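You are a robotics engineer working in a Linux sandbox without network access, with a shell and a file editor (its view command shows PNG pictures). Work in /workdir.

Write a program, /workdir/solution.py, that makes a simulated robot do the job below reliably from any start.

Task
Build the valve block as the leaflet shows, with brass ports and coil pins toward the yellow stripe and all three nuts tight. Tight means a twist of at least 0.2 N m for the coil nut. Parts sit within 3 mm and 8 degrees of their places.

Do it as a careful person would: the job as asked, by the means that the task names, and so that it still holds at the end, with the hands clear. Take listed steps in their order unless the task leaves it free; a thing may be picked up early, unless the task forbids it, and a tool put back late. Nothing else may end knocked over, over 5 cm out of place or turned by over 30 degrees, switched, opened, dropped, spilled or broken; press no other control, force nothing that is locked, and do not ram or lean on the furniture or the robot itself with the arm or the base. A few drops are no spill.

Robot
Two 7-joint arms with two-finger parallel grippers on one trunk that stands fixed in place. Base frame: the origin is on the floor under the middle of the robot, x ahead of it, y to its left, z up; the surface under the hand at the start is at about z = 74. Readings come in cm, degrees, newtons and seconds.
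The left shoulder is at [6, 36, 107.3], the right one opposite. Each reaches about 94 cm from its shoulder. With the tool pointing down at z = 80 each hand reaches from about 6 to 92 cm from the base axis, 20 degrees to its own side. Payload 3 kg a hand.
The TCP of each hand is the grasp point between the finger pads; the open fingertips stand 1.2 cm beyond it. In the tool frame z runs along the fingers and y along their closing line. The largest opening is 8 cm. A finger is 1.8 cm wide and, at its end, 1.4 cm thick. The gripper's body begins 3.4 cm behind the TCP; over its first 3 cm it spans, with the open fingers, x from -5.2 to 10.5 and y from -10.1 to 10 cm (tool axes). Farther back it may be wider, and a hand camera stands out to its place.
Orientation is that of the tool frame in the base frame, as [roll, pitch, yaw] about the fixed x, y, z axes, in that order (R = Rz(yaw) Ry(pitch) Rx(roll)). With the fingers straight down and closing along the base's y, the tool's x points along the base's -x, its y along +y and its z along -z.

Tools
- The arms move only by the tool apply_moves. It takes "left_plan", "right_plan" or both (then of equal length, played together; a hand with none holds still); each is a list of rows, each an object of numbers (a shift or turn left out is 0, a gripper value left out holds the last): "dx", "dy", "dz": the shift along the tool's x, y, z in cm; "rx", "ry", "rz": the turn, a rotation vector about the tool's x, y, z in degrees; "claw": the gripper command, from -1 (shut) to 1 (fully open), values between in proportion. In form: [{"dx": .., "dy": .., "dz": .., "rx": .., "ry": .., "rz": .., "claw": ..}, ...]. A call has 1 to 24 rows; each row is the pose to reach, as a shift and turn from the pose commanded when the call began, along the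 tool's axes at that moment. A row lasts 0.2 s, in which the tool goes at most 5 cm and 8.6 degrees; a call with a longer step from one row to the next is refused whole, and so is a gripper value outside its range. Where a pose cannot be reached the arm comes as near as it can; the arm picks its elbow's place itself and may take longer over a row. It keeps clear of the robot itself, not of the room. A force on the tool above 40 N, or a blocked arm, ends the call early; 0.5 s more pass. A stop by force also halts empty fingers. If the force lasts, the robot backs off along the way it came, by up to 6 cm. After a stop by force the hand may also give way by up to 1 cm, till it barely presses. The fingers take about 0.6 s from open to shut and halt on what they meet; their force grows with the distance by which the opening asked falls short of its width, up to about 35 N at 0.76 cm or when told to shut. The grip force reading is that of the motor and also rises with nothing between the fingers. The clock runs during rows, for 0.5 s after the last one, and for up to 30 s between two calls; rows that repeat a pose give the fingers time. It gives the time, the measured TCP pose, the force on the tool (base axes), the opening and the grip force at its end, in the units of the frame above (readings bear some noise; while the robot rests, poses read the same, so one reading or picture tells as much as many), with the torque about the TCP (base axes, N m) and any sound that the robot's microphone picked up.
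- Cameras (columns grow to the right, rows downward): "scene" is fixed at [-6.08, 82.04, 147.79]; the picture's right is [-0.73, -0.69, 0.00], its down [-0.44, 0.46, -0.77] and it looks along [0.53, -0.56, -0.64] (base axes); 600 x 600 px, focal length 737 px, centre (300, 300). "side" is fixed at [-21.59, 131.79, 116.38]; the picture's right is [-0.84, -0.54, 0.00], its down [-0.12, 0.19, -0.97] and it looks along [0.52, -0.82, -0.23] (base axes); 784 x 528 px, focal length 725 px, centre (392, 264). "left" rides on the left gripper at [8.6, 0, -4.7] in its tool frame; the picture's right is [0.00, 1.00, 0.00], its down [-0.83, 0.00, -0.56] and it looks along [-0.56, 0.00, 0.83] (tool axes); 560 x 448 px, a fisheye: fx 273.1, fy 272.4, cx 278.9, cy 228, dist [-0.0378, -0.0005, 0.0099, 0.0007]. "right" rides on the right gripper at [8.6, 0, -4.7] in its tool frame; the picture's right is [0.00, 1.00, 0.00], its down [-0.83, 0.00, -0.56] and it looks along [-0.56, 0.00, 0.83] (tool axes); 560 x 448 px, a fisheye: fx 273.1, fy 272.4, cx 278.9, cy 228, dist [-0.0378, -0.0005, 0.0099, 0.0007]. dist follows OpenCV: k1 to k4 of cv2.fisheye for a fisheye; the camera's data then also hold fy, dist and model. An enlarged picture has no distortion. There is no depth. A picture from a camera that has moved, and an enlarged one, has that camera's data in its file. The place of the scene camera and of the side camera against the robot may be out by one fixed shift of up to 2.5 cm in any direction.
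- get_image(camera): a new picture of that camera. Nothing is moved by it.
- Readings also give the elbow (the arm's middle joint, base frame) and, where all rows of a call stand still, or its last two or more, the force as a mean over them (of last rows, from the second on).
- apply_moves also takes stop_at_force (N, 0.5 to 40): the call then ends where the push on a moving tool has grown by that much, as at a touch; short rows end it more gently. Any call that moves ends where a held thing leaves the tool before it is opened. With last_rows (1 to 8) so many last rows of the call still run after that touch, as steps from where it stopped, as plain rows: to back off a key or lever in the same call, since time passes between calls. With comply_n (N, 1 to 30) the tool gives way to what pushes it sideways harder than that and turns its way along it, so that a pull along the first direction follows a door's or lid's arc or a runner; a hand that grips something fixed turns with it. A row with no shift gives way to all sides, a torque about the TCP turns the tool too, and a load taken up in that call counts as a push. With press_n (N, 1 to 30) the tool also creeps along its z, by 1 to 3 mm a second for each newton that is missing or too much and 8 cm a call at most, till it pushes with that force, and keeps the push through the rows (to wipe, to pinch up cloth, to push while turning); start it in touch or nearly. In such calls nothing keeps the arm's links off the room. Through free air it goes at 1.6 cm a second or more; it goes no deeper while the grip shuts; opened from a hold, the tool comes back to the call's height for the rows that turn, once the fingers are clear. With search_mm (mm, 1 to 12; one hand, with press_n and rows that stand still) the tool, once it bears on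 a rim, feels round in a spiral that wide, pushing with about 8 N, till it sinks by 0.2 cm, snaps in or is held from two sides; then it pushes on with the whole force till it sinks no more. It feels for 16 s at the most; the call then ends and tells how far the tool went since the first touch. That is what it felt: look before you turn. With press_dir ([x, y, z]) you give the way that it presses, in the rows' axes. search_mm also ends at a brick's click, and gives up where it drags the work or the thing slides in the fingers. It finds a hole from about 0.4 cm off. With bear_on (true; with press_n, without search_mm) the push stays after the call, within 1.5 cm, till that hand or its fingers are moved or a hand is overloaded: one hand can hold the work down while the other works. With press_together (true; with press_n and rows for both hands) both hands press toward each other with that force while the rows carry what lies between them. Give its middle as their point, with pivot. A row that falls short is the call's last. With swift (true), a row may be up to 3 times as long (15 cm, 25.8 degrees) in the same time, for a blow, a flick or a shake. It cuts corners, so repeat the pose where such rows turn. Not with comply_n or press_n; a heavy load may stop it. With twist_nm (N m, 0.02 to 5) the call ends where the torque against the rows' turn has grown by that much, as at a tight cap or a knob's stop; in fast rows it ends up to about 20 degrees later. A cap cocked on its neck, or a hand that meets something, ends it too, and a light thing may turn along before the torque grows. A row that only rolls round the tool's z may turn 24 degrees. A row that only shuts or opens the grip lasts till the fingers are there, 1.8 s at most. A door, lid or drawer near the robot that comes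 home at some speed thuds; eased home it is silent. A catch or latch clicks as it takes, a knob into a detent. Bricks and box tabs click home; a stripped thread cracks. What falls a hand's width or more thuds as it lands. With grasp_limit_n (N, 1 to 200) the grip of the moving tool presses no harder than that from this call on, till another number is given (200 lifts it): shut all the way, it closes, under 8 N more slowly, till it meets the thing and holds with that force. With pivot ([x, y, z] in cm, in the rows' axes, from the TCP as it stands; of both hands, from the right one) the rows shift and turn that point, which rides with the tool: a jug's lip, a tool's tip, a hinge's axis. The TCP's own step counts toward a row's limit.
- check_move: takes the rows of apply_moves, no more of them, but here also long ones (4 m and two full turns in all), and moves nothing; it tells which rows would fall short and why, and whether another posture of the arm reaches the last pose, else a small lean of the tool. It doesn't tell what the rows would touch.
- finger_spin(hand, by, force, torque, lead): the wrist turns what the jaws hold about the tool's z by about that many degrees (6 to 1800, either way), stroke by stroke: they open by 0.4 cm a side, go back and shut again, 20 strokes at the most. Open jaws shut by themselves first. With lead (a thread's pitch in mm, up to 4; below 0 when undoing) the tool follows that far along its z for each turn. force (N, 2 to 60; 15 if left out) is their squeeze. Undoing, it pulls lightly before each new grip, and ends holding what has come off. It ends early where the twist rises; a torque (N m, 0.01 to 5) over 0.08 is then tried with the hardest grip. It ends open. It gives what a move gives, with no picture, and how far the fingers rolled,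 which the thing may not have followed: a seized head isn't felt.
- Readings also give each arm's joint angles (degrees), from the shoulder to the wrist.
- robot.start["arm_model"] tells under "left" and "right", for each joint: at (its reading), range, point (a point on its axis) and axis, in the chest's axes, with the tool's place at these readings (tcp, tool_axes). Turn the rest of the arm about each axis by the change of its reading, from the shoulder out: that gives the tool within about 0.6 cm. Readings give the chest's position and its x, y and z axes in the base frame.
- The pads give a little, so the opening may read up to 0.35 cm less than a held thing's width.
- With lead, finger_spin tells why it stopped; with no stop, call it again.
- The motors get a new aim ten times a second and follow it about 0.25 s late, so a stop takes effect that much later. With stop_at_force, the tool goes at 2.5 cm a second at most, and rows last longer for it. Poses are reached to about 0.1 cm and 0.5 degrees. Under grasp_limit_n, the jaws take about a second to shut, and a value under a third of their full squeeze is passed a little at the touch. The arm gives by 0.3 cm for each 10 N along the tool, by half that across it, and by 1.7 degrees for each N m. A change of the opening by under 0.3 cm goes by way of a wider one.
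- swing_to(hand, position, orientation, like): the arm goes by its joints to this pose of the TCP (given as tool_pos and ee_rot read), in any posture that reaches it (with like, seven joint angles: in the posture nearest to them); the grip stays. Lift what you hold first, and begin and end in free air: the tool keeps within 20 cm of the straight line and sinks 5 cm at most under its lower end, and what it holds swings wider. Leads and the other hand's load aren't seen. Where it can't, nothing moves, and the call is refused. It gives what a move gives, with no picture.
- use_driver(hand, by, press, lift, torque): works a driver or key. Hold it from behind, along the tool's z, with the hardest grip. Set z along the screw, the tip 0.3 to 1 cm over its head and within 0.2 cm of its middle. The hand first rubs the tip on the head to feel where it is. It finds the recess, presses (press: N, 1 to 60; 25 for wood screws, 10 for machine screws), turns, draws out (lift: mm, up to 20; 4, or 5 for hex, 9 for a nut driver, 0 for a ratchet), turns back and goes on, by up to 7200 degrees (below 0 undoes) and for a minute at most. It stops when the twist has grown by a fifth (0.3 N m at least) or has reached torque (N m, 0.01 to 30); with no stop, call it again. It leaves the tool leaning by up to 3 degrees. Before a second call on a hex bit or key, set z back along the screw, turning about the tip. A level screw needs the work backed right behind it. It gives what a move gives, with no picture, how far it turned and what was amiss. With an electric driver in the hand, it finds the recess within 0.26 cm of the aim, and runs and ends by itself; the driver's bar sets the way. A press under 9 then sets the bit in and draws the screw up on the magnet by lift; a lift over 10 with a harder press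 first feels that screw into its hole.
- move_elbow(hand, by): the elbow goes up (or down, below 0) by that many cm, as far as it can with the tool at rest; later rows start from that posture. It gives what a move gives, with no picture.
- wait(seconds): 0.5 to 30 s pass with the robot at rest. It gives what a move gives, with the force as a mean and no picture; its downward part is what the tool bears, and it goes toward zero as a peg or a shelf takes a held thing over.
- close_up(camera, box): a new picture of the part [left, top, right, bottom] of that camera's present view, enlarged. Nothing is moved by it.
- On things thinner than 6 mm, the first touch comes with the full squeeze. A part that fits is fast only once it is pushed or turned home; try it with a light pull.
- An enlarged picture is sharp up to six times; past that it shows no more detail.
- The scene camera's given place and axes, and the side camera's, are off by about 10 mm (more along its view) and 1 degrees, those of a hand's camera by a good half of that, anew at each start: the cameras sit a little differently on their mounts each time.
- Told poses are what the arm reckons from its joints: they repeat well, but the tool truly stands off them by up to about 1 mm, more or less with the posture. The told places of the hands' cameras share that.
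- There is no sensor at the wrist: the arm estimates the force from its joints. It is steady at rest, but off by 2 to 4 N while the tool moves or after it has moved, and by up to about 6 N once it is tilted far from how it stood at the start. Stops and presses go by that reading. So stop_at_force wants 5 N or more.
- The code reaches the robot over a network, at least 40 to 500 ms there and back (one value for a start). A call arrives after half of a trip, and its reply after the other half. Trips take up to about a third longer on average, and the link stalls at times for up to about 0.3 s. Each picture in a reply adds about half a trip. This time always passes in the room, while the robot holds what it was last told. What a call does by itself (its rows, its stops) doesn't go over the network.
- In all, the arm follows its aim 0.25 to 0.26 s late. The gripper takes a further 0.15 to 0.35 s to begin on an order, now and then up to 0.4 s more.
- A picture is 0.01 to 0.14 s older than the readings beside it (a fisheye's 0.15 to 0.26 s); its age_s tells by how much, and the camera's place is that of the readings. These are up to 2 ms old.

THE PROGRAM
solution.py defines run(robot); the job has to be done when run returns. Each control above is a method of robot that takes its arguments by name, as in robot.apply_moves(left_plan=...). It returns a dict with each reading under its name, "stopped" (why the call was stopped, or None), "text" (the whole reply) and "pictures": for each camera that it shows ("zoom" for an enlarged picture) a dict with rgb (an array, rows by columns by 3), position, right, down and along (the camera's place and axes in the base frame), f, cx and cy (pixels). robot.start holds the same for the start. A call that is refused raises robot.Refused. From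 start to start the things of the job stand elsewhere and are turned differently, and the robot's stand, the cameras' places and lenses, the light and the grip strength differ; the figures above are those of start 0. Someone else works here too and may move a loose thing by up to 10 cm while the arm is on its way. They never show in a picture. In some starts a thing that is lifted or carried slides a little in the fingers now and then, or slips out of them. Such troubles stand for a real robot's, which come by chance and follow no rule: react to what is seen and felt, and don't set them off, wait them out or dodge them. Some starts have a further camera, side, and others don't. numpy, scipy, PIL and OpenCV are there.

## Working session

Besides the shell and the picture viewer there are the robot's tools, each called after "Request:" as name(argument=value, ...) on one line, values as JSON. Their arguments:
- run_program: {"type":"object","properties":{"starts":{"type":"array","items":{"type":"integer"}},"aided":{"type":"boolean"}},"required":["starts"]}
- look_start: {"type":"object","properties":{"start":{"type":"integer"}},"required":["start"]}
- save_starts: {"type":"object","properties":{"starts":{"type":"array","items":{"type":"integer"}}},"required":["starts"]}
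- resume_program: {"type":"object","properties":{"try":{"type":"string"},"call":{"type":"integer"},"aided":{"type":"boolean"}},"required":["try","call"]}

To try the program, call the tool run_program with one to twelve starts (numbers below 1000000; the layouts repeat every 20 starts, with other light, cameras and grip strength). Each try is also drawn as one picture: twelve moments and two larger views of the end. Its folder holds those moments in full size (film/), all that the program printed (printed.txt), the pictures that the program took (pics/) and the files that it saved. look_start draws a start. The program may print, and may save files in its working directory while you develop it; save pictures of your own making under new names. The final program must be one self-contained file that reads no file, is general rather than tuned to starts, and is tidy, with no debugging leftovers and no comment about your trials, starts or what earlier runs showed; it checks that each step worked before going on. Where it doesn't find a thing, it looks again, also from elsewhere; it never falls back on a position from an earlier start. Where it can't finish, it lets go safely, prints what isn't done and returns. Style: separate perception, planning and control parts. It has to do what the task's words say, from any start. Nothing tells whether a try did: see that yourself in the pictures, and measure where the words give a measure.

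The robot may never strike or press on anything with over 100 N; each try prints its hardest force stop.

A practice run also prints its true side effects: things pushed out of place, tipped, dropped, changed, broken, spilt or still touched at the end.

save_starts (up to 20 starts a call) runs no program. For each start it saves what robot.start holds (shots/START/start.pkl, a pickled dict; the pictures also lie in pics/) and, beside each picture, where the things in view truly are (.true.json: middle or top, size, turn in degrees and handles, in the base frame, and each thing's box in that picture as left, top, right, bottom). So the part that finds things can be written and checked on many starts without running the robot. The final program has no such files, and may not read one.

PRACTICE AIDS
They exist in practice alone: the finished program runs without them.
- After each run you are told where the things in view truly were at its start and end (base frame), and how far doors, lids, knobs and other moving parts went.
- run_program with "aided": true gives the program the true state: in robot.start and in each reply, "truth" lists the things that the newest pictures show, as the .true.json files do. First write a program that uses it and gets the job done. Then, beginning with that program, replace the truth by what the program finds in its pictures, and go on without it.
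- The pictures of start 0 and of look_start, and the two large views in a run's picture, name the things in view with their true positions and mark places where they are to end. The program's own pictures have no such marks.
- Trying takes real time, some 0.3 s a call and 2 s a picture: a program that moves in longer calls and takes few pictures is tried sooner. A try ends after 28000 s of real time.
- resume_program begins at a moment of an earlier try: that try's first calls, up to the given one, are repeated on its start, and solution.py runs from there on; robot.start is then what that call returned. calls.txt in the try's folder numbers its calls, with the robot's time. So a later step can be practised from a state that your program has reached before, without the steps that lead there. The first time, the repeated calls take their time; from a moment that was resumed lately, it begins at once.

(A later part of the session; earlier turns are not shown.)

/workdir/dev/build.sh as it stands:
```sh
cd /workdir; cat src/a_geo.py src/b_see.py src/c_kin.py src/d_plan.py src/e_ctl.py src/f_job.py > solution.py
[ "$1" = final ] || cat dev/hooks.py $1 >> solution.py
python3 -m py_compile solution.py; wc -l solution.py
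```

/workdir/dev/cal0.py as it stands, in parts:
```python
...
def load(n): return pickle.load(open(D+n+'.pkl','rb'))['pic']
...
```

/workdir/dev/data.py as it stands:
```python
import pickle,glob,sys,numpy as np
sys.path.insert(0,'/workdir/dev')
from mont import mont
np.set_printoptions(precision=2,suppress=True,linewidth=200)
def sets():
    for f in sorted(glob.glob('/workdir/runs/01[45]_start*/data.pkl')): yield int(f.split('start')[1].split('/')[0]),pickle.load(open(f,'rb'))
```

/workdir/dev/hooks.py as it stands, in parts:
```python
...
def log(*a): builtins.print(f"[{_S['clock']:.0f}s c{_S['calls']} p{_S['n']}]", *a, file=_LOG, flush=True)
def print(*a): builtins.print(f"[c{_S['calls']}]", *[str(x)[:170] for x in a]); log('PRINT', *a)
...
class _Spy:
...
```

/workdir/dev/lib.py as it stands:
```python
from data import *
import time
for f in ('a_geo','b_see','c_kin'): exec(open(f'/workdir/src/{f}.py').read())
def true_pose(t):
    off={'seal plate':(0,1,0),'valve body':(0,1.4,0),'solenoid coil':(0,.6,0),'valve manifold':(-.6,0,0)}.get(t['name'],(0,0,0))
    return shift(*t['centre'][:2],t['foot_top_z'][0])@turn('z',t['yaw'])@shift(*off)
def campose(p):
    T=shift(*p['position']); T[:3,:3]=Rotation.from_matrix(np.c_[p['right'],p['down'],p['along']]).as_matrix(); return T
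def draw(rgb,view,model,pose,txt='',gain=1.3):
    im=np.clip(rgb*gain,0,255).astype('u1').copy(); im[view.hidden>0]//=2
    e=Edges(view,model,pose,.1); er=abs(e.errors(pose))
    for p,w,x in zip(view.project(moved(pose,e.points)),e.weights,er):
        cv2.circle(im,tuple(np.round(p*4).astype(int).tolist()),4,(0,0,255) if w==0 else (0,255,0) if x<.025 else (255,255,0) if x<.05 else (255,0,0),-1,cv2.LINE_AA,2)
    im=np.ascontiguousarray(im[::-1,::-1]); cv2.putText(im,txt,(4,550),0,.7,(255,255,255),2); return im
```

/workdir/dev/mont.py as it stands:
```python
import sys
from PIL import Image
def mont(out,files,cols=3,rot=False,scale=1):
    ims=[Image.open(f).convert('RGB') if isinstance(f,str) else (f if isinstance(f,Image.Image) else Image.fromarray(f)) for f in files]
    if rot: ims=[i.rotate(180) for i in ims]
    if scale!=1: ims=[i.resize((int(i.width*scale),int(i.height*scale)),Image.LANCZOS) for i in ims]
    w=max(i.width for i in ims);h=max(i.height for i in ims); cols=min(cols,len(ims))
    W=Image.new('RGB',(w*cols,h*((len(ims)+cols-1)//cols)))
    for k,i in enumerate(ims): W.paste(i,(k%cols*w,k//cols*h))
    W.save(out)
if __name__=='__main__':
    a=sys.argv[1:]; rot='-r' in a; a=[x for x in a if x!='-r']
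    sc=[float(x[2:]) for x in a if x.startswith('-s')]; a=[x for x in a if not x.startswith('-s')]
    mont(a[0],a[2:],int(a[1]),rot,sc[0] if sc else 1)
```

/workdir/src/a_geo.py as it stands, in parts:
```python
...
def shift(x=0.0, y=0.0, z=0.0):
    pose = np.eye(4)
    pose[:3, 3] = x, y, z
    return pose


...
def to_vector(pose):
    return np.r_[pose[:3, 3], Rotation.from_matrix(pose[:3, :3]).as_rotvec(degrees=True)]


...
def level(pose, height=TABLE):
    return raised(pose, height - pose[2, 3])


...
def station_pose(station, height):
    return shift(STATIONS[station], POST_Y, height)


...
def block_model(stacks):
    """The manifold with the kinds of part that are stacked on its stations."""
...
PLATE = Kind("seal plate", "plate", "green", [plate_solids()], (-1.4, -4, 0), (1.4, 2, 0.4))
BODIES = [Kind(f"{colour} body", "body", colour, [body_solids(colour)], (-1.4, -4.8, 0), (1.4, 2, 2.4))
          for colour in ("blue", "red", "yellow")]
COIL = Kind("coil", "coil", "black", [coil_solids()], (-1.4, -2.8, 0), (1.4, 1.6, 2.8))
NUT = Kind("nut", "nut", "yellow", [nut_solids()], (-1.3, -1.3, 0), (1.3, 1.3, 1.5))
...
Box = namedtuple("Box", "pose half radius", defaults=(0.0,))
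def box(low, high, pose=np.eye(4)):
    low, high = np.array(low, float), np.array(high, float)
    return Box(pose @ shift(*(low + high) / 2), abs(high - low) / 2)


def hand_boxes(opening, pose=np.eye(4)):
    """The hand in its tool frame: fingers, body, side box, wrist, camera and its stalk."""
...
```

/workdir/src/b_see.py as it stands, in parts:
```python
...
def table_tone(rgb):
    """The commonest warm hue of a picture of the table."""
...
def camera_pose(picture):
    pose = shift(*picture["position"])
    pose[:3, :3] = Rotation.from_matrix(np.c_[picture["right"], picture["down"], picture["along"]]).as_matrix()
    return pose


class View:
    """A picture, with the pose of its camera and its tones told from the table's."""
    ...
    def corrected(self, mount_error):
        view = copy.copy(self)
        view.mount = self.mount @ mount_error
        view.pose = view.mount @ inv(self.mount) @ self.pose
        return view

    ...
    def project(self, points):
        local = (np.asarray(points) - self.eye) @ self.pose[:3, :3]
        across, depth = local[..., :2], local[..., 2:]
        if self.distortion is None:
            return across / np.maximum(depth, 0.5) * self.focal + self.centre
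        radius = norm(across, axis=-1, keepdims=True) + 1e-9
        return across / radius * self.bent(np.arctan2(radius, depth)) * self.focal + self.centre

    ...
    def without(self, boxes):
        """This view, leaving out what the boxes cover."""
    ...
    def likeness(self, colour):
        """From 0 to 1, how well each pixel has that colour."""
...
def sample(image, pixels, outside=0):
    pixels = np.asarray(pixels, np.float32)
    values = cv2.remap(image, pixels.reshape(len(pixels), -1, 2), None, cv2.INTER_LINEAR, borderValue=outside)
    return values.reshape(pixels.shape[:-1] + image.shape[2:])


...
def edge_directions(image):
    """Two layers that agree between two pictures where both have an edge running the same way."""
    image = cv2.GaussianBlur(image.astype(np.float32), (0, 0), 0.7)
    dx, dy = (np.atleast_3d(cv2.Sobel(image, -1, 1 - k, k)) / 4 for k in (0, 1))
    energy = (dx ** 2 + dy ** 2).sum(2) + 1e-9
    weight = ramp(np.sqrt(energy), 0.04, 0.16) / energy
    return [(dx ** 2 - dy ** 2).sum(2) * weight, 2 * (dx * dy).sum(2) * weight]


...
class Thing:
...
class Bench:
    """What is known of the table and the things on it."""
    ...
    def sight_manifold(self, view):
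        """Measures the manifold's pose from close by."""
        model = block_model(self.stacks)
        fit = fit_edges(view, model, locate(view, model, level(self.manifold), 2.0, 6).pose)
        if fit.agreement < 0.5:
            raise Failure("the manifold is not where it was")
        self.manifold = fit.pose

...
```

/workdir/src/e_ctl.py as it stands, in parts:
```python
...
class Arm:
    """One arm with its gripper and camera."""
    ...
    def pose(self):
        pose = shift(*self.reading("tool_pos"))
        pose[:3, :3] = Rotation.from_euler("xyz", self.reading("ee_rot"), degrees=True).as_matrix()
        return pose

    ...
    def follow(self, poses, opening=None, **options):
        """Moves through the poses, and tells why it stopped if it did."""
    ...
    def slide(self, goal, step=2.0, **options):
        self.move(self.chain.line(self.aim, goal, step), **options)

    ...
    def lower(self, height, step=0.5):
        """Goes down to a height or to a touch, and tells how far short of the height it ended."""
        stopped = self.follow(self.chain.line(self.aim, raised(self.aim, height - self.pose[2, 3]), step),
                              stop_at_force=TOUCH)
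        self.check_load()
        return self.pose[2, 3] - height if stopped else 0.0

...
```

View /tmp/m.png

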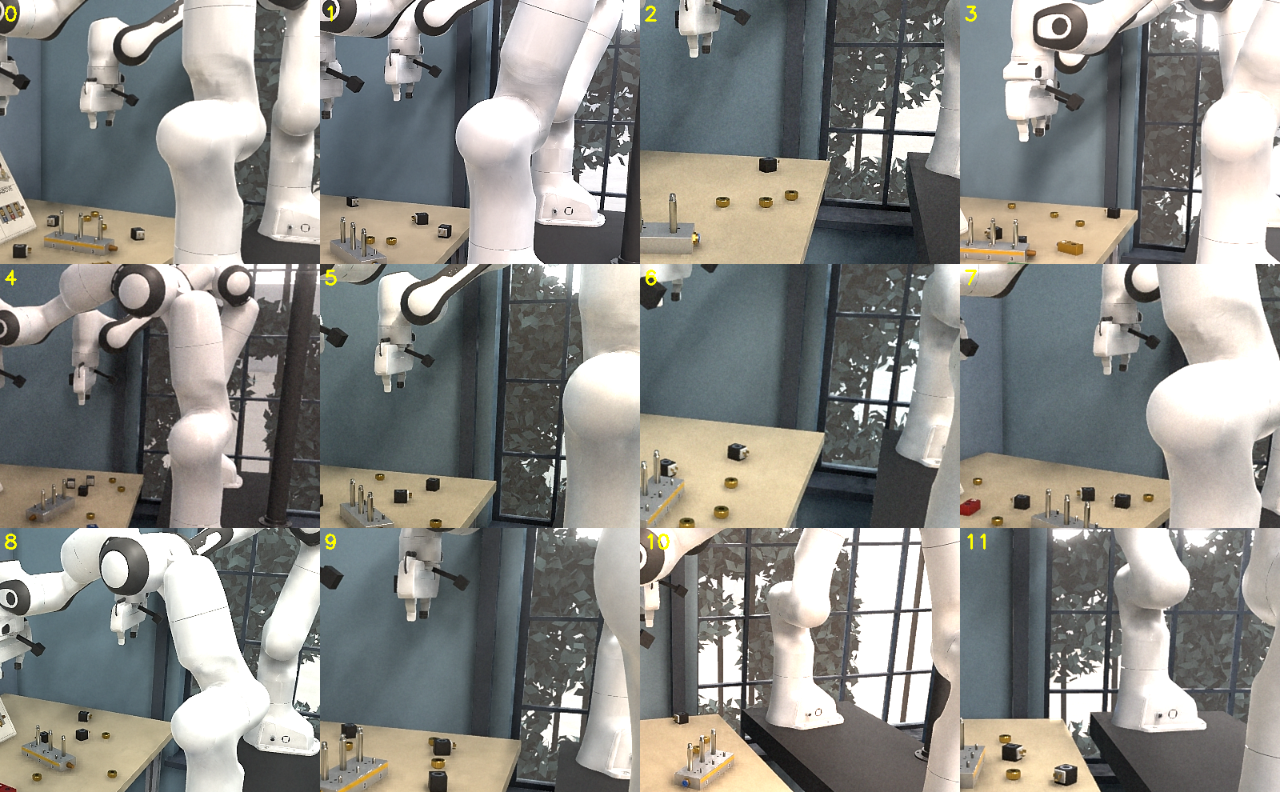

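```bash
cd /workdir; cat > dev/t_w.py <<'E'
from lib import *
import glob
np.set_printoptions(precision=1,suppress=True)
for i in range(20):
    s=pickle.load(open(f'/workdir/shots/{i}/start.pkl','rb')); p=s['pictures']['right']
    v=View(p,camera_pose(p),table_tone(p['rgb']))
    X,Y=np.meshgrid(np.arange(10,100,.5),np.arange(-70,0,.5)); g=np.dstack([X,Y,0*X+74])
    m=sample(np.float32(v.likeness('table')),v.project(g))>.5
    ys=[Y[:,0][np.argmax(np.convolve(m[:,int((x-10)*2)],np.ones(8),'valid')>7)] for x in (32,40,48,56)]
    xs=[X[0][np.argmax(np.convolve(m[int((y+70)*2)],np.ones(8),'valid')>7)] for y in (-35,-25,-15)]
    print(i,np.array(ys),np.array(xs),np.array(s['right_elbow']))
ims=[]
fs=[f for f in sorted(glob.glob('/workdir/runs/016_start21/v*.pkl'),key=lambda f:int(f.split('/v')[-1][:-4]))]
seen=[]
for f in fs:
    d=pickle.load(open(f,'rb'))
    if d['side']!='right' or d['pic'].get('model')!='fisheye' or d['tool'][2,3]<100: continue
    p=dict(d['pic'],rgb=cv2.imread(f[:-3]+'jpg')[...,::-1]); v=View(p,d['tool']@d['told'],d['hue']).corrected(d['error'])
    if any(norm(v.eye-e)<4 for e in seen): continue
    seen.append(v.eye)
    X,Y=np.meshgrid(np.arange(10,50,.1),np.arange(-35,-75,-.1)); g=np.dstack([X,Y,0*X+74])
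    im=np.clip(sample(np.float32(p['rgb']),v.project(g))*2.2,0,255).astype('u1')[...,::-1].copy()
    for k in range(0,400,50): im[k,::4]=(0,255,255); im[::4,k]=(0,255,255)
    cv2.putText(im,str(v.eye),(5,20),0,.5,(0,0,255),1); ims.append(im)
print(len(ims)); cv2.imwrite('/tmp/m.png',np.vstack([np.hstack(ims[:3]),np.hstack(ims[3:6])]))
E
cd dev; python3 t_w.py
```

```text
0 [-70.  -38.5 -38.5 -38.5] [34.5 36.5 37. ] [ 12.3 -33.5 139.2]
1 [-36.5 -36.5 -36.5 -36. ] [26.  27.5 26.5] [  1.3 -35.8 139.6]
2 [-70. -70. -37. -37.] [45.  50.  45.5] [ 19.2 -33.5 137.1]
3 [-70.  -70.  -36.5 -36.5] [44.5 45.5 44.5] [ 18.7 -33.7 137.3]
4 [-36.5 -36.5 -36.5 -36.5] [26.  27.  31.5] [  0.9 -36.1 139.6]
5 [-70.  -7. -37. -37.] [44. 51. 43.] [ 17.4 -34.6 137.9]
6 [-70.  -70.  -41.  -41.5] [42.5 44.  43.5] [ 17.1 -33.6 137.9]
7 [-41.  -41.  -40.5 -40.5] [30.5 31.  29. ] [  3.8 -35.5 139.9]
8 [-70.  -36.  -36.  -36.5] [34.5 34.5 34.5] [  4.8 -35.  139.9]
9 [-47. -47. -47. -47.] [30.5 28.  27. ] [  5.2 -35.8 139.9]
10 [-46. -46. -46. -46.] [30.  29.5 27.5] [  2.7 -35.5 139.8]
11 [-70.  -70.  -42.5 -42.5] [47.  49.  48.5] [ 21.8 -32.8 135.7]
12 [-46. -46. -46. -46.] [30. 30. 30.] [-13.7 -36.4 133.3]
13 [-70.  -70.  -36.5 -36.5] [46.  45.5 45.5] [ 14.5 -34.3 138.8]
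14 [-70.  -36.5 -36.  -36. ] [34. 34. 34.] [  6.7 -34.9 139.9]
15 [-70.  -37.5 -37.5 -37.5] [39.5 39.  37. ] [ 12.5 -35.3 139.3]
16 [-70. -36. -36. -36.] [36.5 37.  35.5] [ 10.3 -35.  139.7]
17 [-70.  -37.  -37.  -36.5] [35.  37.  37.5] [ 12.7 -33.3 139.2]
18 [-70.  -47.5 -47.5 -47.5] [38.  36.5 33.5] [ 11.3 -36.  139.5]
19 [-70. -17. -37. -37.] [42.5 42.  39.5] [ 15.7 -35.3 138.5]
7
```

View /tmp/m.png

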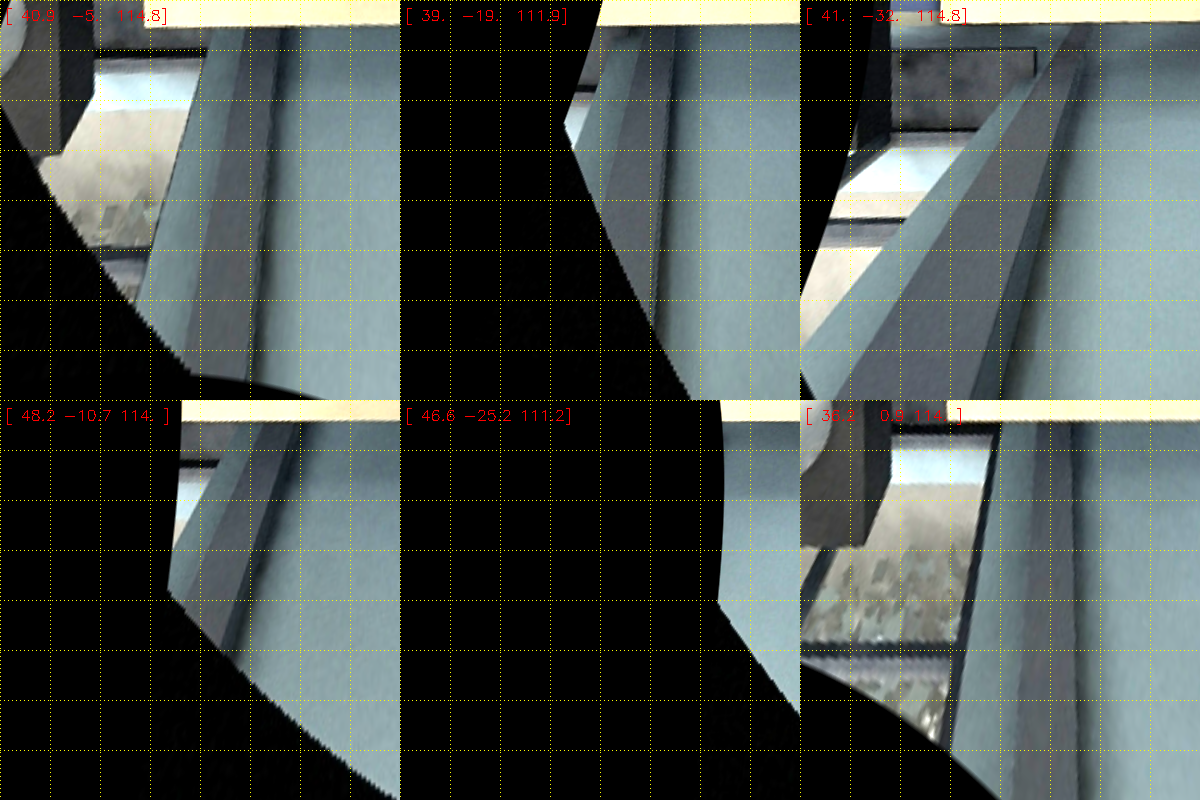

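```bash
cd /workdir; cat > dev/x2.py <<'E'

def run(robot):
    builtins.print([k for k in robot.start if not k.startswith(('left','right'))])
    robot=_Spy(robot); arm=Arm.__new__(Arm); arm.robot=robot; arm.side='left'; arm.readings=dict(robot.start); arm.load=None
    arm.aim=arm.pose; hover=arm.aim
    class C:
        def line(s,a,b,step):
            n=max(1,int(np.ceil(norm((b-a)[:3,3])/step))); return [shift(*(a-b)[:3,3]*(1-t))@b for t in np.linspace(0,1,n+1)[1:]]
    arm.chain=C(); z0=hover[2,3]; log(z0)
    def wiggle(r,n=10,turns=2):
        c=arm.aim; a=np.arange(n*turns)*2*np.pi/n
        arm.follow([shift(r*np.cos(t),r*np.sin(t))@c for t in a]+[c])
    k=0
    for mode in ['w.18']+['none']*4+['w.18']*6+['w.24']*6+['search']*6:
        off=.13*np.array([np.cos(k*2.4),np.sin(k*2.4)])*(k>0); k+=1
        arm.slide(shift(*off)@hover); arm.slide(level(arm.aim,z0-1.1),.3)
        if mode[0]=='w': wiggle(float(mode[1:]))
        s=arm.lower(z0-2.6,.3); s2=None
        if s>.2 and mode in('search',):
            t=_S['clock']; arm.follow([arm.aim]*2,press_n=8,search_mm=2); s2=arm.pose[2,3]-z0; log([l for l in arm.readings['text'].split('\n') if not l.startswith(('left_','right_','chest'))],_S['clock']-t)
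            arm.aim=arm.pose
        log('TRIAL',mode,off,'short',round(s,2),s2,(arm.pose-hover)[:2,3])
        if s<.2 or (s2 or 0)<-2: hover=level(arm.aim,z0)
        arm.slide(level(arm.aim,z0),.5)
E
sh dev/build.sh dev/x2.py
```

```text
1735 solution.py
```

Request:
resume_program(try="016_start21", call=167, aided=true)

```text
start 21: the program ran to its end; ended at 614 s after 105 calls; force stops 0; side effects: vb housing2 is still touched; picture: runs/018_start21/film.png
truly, at the start (base frame, cm): valve manifold middle [42.2, 18.6, 78.5], turned -39.0 degrees; seal plate middle [48.3, 45.2, 75.6], turned -111.0 degrees; valve body middle [55.5, 37.2, 75.2], turned -174.0 degrees; solenoid coil middle [38.2, -15.1, 75.4], turned 124.0 degrees; seal plate middle [46.0, 39.4, 75.6], turned -111.0 degrees; valve body middle [51.8, 55.2, 75.2], turned 27.0 degrees; solenoid coil middle [28.3, -5.5, 75.4], turned 178.0 degrees; seal plate middle [43.8, 33.6, 75.6], turned -111.0 degrees; valve body middle [58.7, 19.6, 75.2], turned 82.0 degrees; solenoid coil middle [63.9, -26.1, 75.4], turned -126.0 degrees; coil nut middle [59.7, 12.0, 74.7], turned 73.0 degrees; coil nut middle [44.0, 6.4, 74.7], turned -151.0 degrees; coil nut middle [38.7, 5.1, 74.7], turned 12.0 degrees; leaflet middle [78.7, 22.4, 87.3], turned -90.0 degrees; seal rest middle [46.0, 39.4, 74.7], turned -111.0 degrees
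truly, at the end (base frame, cm): valve manifold middle [42.1, 18.5, 78.5], turned -39.0 degrees; seal plate middle [45.9, 15.4, 77.0], turned -39.0 degrees; valve body middle [37.2, 22.1, 78.4], turned -39.0 degrees; solenoid coil middle [38.2, -15.1, 75.4], turned 124.0 degrees; seal plate middle [37.3, 22.4, 77.0], turned -39.0 degrees; valve body middle [41.4, 18.6, 78.4], turned -39.0 degrees; solenoid coil middle [28.3, -5.5, 75.4], turned 178.0 degrees; seal plate middle [41.6, 18.8, 77.0], turned -40.0 degrees; valve body middle [45.6, 15.1, 84.7], turned -39.0 degrees; solenoid coil middle [63.9, -26.1, 75.4], turned -126.0 degrees; coil nut middle [59.7, 12.0, 74.7], turned 73.0 degrees; coil nut middle [44.0, 6.4, 74.7], turned -151.0 degrees; coil nut middle [38.7, 5.1, 74.7], turned 12.0 degrees; seal rest middle [46.0, 39.4, 74.7], turned -111.0 degrees; leaflet middle [78.7, 22.4, 87.3], turned -90.0 degrees
['stopped', 'text', 'clock', 'chest position', 'chest axes', 'truth', 'pictures', 'arm_model']
```

```bash
cd /workdir; cat runs/018*/log.txt | grep -v 'STOPPED\|lower' | cut -c1-420 | tr -s ' '
```

```text
[0s c0 p0] 85.92
[386s c4 p0] TRIAL w.18 [0. 0.] short 0.0 None [ 0. -0.05]
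[394s c8 p0] TRIAL none [-0.1 0.09] short 0.0 None [-0.06 0.01]
[402s c12 p0] TRIAL none [ 0.01 -0.13] short 0.0 None [ 0.07 -0.19]
[409s c16 p0] TRIAL none [0.08 0.1 ] short 1.1 None [ 0.12 -0.01]
[415s c20 p0] TRIAL none [-0.13 -0.02] short 0.0 None [-0.14 0. ]
[428s c25 p0] TRIAL w.18 [ 0.11 -0.07] short 0.0 None [0.09 0. ]
[441s c30 p0] TRIAL w.18 [-0.03 0.13] short 0.0 None [-0.04 0.18]
[453s c35 p0] TRIAL w.18 [-0.06 -0.12] short 0.0 None [-0.08 -0.04]
[466s c40 p0] TRIAL w.18 [0.12 0.04] short 0.0 None [0.12 0.13]
[479s c45 p0] TRIAL w.18 [-0.12 0.05] short 0.0 None [-0.1 0.1]
[491s c50 p0] TRIAL w.18 [ 0.06 -0.12] short 0.0 None [ 0.07 -0.08]
[504s c55 p0] TRIAL w.24 [0.04 0.12] short 0.0 None [0.06 0.2 ]
[516s c60 p0] TRIAL w.24 [-0.11 -0.07] short 0.0 None [-0.13 -0.01]
[529s c65 p0] TRIAL w.24 [ 0.13 -0.03] short 0.0 None [0.13 0.02]
[542s c70 p0] TRIAL w.24 [-0.07 0.11] short 0.0 None [-0.09 0.12]
[554s c75 p0] TRIAL w.24 [-0.02 -0.13] short 0.0 None [-0.05 -0.1 ]
[567s c80 p0] TRIAL w.24 [0.1 0.08] short 0.0 None [0.09 0.17]
[575s c84 p0] TRIAL search [-0.13 0.01] short 0.0 None [-0.1 0.07]
[582s c88 p0] TRIAL search [ 0.09 -0.09] short 0.0 None [ 0.11 -0.01]
[590s c92 p0] TRIAL search [-0.01 0.13] short 0.0 None [-0.03 0.15]
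[597s c96 p0] TRIAL search [-0.08 -0.1 ] short 0.0 None [-0.09 -0.02]
[604s c100 p0] TRIAL search [0.13 0.02] short 0.0 None [0.11 0.04]
[612s c104 p0] TRIAL search [-0.11 0.07] short 0.0 None [-0.13 0.09]
```

```bash
cd /workdir; cat >> dev/lib.py <<'E'
exec(open('/workdir/src/d_plan.py').read())
K={k.name:k for k in (PLATE,*BODIES,COIL,NUT)}
np.set_printoptions(precision=2,suppress=True,linewidth=200)
def load_view(run,n):
    import glob
    f=glob.glob(f'/workdir/runs/{run}*/v{n}.pkl')[0]; d=pickle.load(open(f,'rb')); p=dict(d['pic'],rgb=cv2.imread(f[:-3]+'jpg')[...,::-1])
    v=View(p,d['tool']@d['told'],d['hue']).corrected(d['error']).without(hand_boxes(d['width']+.35,d['tool'])[:7])
    b=Bench(); b.leaflet=d['leaflet']; b.manifold=d['manifold']; b.stacks=[[K[n] for n in s_] for s_ in d['stacks']]; b.loose=[Thing(K[n],p_) for n,p_ in d['loose']]
    d['rgb']=p['rgb']; d['other']=[Box(*x) for x in d['other']]
    d['held']=[Thing(K[d['load'][0]],d['tool']@d['load'][1]).box(.3)] if d['load'] else []
    return v,b,d
E
cat > dev/t_x.py <<'E'
from lib import *
ims=[]
for n in (19,25,31,37,43,49,61,73,95,101,116,137,143,149):
    v,b,d=load_view('016',n); v=v.without(d['held']+d['other']); b.sight_manifold(v)
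    tr=d['truth']; tr=tr if isinstance(tr,list) else sum(tr.values(),[])
    T=true_pose([t for t in tr if t['name']=='valve manifold'][0])
    L=d['tool']@d['load'][1]; st=int(np.argmin([norm((b.manifold@station_pose(s,9)-L)[:2,3]) for s in range(3)]))
    e=(b.manifold@station_pose(st,9)-T@station_pose(st,9))[:3,3]
    c=[true_pose(t) for t in tr if t['name']!='leaflet' and t['centre'][2]>83.5]
    eh=(L-c[0])[:3,3] if c else np.zeros(3)
    print(n,d['side'],d['load'][0],st,'post err',e,'load err',eh,'diff in tool',(e-eh)@d['tool'][:3,:3],to_vector(inv(T)@b.manifold)[5].round(2))
    if n in (49,61,116,73): ims.append(draw(d['rgb'],v,block_model(b.stacks),b.manifold)[...,::-1][100:400,100:460])
cv2.imwrite('/tmp/m.png',cv2.resize(np.vstack([np.hstack(ims[:2]),np.hstack(ims[2:])]),None,fx=1.7,fy=1.7))
E
cd dev; python3 t_x.py
```

```text
19 left seal plate 0 post err [-0.05 -0.03  0.01] load err [-0.05  0.08  0.05] diff in tool [ 0.09 -0.07  0.04] 0.37
25 left seal plate 1 post err [ 0.02 -0.03  0.  ] load err [ 0.03 -0.01 -0.01] diff in tool [ 0.02 -0.01 -0.02] -0.26
31 left seal plate 2 post err [-0.01  0.03 -0.01] load err [ 0.08  0.05 -0.01] diff in tool [0.07 0.06 0.  ] -0.03
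37 left blue body 0 post err [ 0.14  0.06 -0.  ] load err [ 0.03  0.   -0.01] diff in tool [-0.11 -0.05 -0.01] -0.23
43 left red body 1 post err [ 0.07 -0.02 -0.01] load err [ 0.05  0.03 -0.1 ] diff in tool [-0.03  0.05 -0.09] -0.23
49 left yellow body 2 post err [-0.07 -0.05 -0.  ] load err [-0.06 -0.04 -0.01] diff in tool [-0.01  0.   -0.01] -0.16
61 left yellow body 2 post err [ 0.   -0.03 -0.  ] load err [0.07 0.05 0.  ] diff in tool [ 0.11 -0.    0.  ] -0.22
73 right yellow body 2 post err [-0.12 -0.11 -0.01] load err [-0.05  0.01 -0.05] diff in tool [-0.14  0.02 -0.04] -0.48
95 right coil 0 post err [-0.04 -0.06 -0.02] load err [-0.04 -0.03  0.02] diff in tool [ 0.02 -0.02  0.04] -0.31
101 right coil 1 post err [-0.01 -0.01 -0.03] load err [ 0.05 -0.01 -0.06] diff in tool [-0.04 -0.04 -0.03] -0.22
116 left coil 2 post err [ 0.01 -0.04 -0.02] load err [ 0.04 -0.01  0.02] diff in tool [0.05 0.01 0.04] -0.04
137 right coil 2 post err [-0.06 -0.17 -0.02] load err [-0.04  0.03  0.01] diff in tool [ 0.17 -0.11  0.03] -0.25
143 left nut 0 post err [-0.01  0.04  0.  ] load err [0.05 0.03 0.01] diff in tool [ 0.06 -0.03  0.  ] 0.49
149 left nut 1 post err [ 0.02  0.03 -0.  ] load err [ 0.03 -0.02 -0.01] diff in tool [ 0.05 -0.01 -0.01] 0.16
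```

View /tmp/m.png

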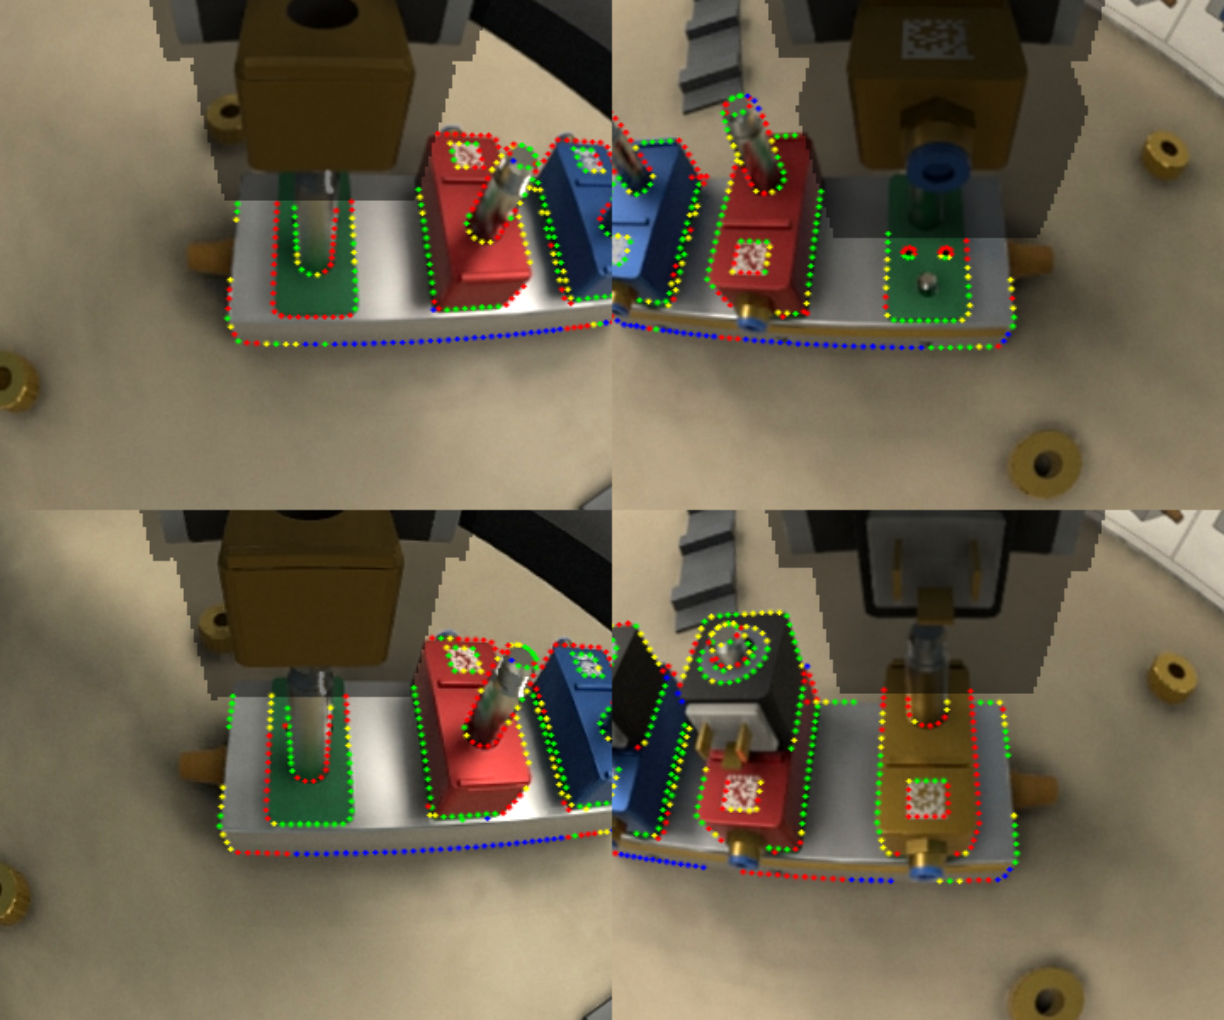

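```bash
cd /workdir; cat dev/t_plan.py dev/data.py; python3 - <<'E'
import sys; sys.path.insert(0,'/workdir/dev')
from lib import *
import json,glob
for i in range(20):
    tr={}
    for f in glob.glob(f'/workdir/shots/{i}/pics/*.true.json'):
        j=json.load(open(f)); j=j if isinstance(j,list) else j.get('things',j)
        for t in j: tr[(t['name'],tuple(t['centre']))]=t
    M=true_pose([t for t in tr.values() if t['name']=='valve manifold'][0])
    out=[]
    for t in tr.values():
        if t['name'] in('solenoid coil','coil nut','valve body'):
            v=to_vector(inv(M)@true_pose(t)); d=norm(np.maximum(abs(v[:2])-(8.5,3.2),0))
            if d<6.5: out.append(f"{t['name'][-4:]} {v[0]:.1f},{v[1]:.1f},{v[5]:.0f}")
    if out: print(i,out)
E
```

```text
from lib import *
import json
exec(open('/workdir/src/d_plan.py').read())
class A:
    def __init__(s,st,h): s.side=h; s.chain=Chain(st,h)
for n in (map(int,sys.argv[1:]) if sys.argv[1:] else range(20)):
    st=pickle.load(open(f'/workdir/shots/{n}/start.pkl','rb')); T={}; t0=time.time()
    for f in glob.glob(f'/workdir/shots/{n}/pics/*.true.json'):
        j=json.load(open(f)); j=j if isinstance(j,list) else j.get('things',j)
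        for t in j:
            if 'centre' in t and 'yaw' in t: T[t['name'],*t['centre']]=t
    b=Bench(); nb=0
    for t in T.values():
        if t['name']=='leaflet' and t['centre'][1]<50: b.leaflet=true_pose(t)@shift(0,-9.65)
        if t['name']=='valve manifold': b.manifold=true_pose(t)
        k={'seal plate':PLATE,'valve body':BODIES[nb%3],'solenoid coil':COIL,'coil nut':NUT}.get(t['name'])
        if k: b.loose.append(Thing(k,true_pose(t))); nb+=k in BODIES
    b.bare_spots=np.array([(x,y,74.) for x in range(int(max(32,min(t.middle[0] for t in b.loose)+3)),80,3) for y in range(-28,55,3)])
    P=Planner(b,[A(st,'left'),A(st,'right')]); out=[]
    for ks in([PLATE]*3,BODIES,[COIL]*3,[NUT]*3):
        for s,k in enumerate(ks):
            try:
                p=P.transfer(k,s); g=p.grasp; b.loose.remove(p.thing)
                out.append(g.arm.side[0]+(f'{g.yaw}' if k is not NUT else '')+(f'p{g.pitch}' if g.pitch else '')+(f't{g.twist}' if g.twist else '')+('R' if p.relay is not None else ''))
            except Failure as e: out.append('-' if 'found' in str(e) else 'FAIL')
            b.stacks[s].append(k)
    b.loose=[]
    t1=time.time()
    for s in range(3):
        L=next(P.tightenings(s),None); out.append(f'[{L.turner.side[0]}{L.stroke:.0f} lean{np.degrees(np.arccos(-L.path[-1][2,2])):.0f} x{L.path[-1][0,3]:.0f}]' if L else 'NOTIGHT')
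    print(n,*out,round(t1-t0),round(time.time()-t1),to_vector(b.manifold)[[0,1,5]].round(),b.leaflet[:2,3].round() if b.leaflet is not None else 0,flush=True)
import pickle,glob,sys,numpy as np
sys.path.insert(0,'/workdir/dev')
from mont import mont
np.set_printoptions(precision=2,suppress=True,linewidth=200)
def sets():
    for f in sorted(glob.glob('/workdir/runs/01[45]_start*/data.pkl')): yield int(f.split('start')[1].split('/')[0]),pickle.load(open(f,'rb'))
1 [' nut 9.7,-8.3,-112']
3 ['coil 5.3,7.7,-176']
6 ['body -14.0,-1.6,-145', 'coil -7.5,6.5,-174', ' nut -4.4,-8.4,-106']
8 ['coil -10.9,7.7,-6']
10 [' nut 10.8,8.2,-131']
11 ['coil -8.0,9.0,46', 'coil 8.9,-8.4,-26', ' nut -2.7,-9.5,38']
13 [' nut -10.2,-8.7,78']
14 ['body 15.0,2.8,39']
17 ['body -9.1,7.9,104', 'coil 2.5,-9.0,-107', ' nut -7.8,-8.7,5']
18 ['coil -6.4,-8.6,103']
```

```bash
cd /workdir/dev; sed -e "s/except Failure as e: out.append.*/except Failure as e:\n                t=[t for t in b.loose if t.kind is k][0]; ob=b.obstacles(but=t); print(to_vector(t.pose),to_vector(b.manifold),to_vector(b.leaflet))\n                for g in P.grasps(t,False):\n                    p=t.pose@grip_pose(t,g.yaw+g.twist,g.pitch)\n                    if g.twist==0 and g.arm.side=='left': print(g.yaw,g.pitch,[round(min(hand_clearance(raised(p,h),g.opening,o) for h in (0,1.5,3,4.5,6,12)),1) for o in (b.leaflet_boxes(),b.block_boxes(),ob)],[a.chain.posture(p) is not None for a in P.arms])\n                print(sum(P.can_take(t,g,ob) for g in P.grasps(t,False))); sys.exit()/" t_plan.py > t_x.py; python3 t_x.py 6 | sed 's/np.float64//g'
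```

```text
[59.5  17.54 74.    0.    0.   96.  ] [ 53.  10.  74.   0.   0. -90.] [ 72.17  10.09  74.     0.     0.   -81.  ]
270 0 [4.0, (0.0), (0.0)] [True, True]
90 0 [(3.0), (-0.1), (-0.1)] [True, True]
270 -12 [4.0, (0.0), (0.0)] [True, True]
270 12 [4.0, (-0.2), (-0.2)] [True, True]
90 -12 [(1.2), (0.0), (0.0)] [True, True]
90 12 [4.0, (-0.2), (-0.2)] [True, True]
270 -24 [4.0, (-0.2), (-0.2)] [True, True]
270 24 [4.0, (-0.2), (-0.2)] [True, False]
90 -24 [(-0.2), (1.1), (-0.2)] [True, False]
90 24 [4.0, (-0.2), (-0.2)] [True, True]
180 0 [(2.3), (-0.2), (-0.2)] [True, True]
0 0 [(2.3), (-0.2), (-0.2)] [True, True]
180 -12 [(2.0), (-0.2), (-0.2)] [True, False]
180 12 [(2.3), (-0.2), (-0.2)] [True, True]
0 -12 [(2.3), (-0.2), (-0.2)] [True, True]
0 12 [(2.0), (-0.2), (-0.2)] [True, True]
180 -24 [(1.7), (0.0), (0.0)] [True, False]
180 24 [(2.0), (-0.2), (-0.2)] [True, True]
0 -24 [(2.0), (-0.2), (-0.2)] [False, True]
0 24 [(1.7), (0.0), (0.0)] [True, False]
0
```

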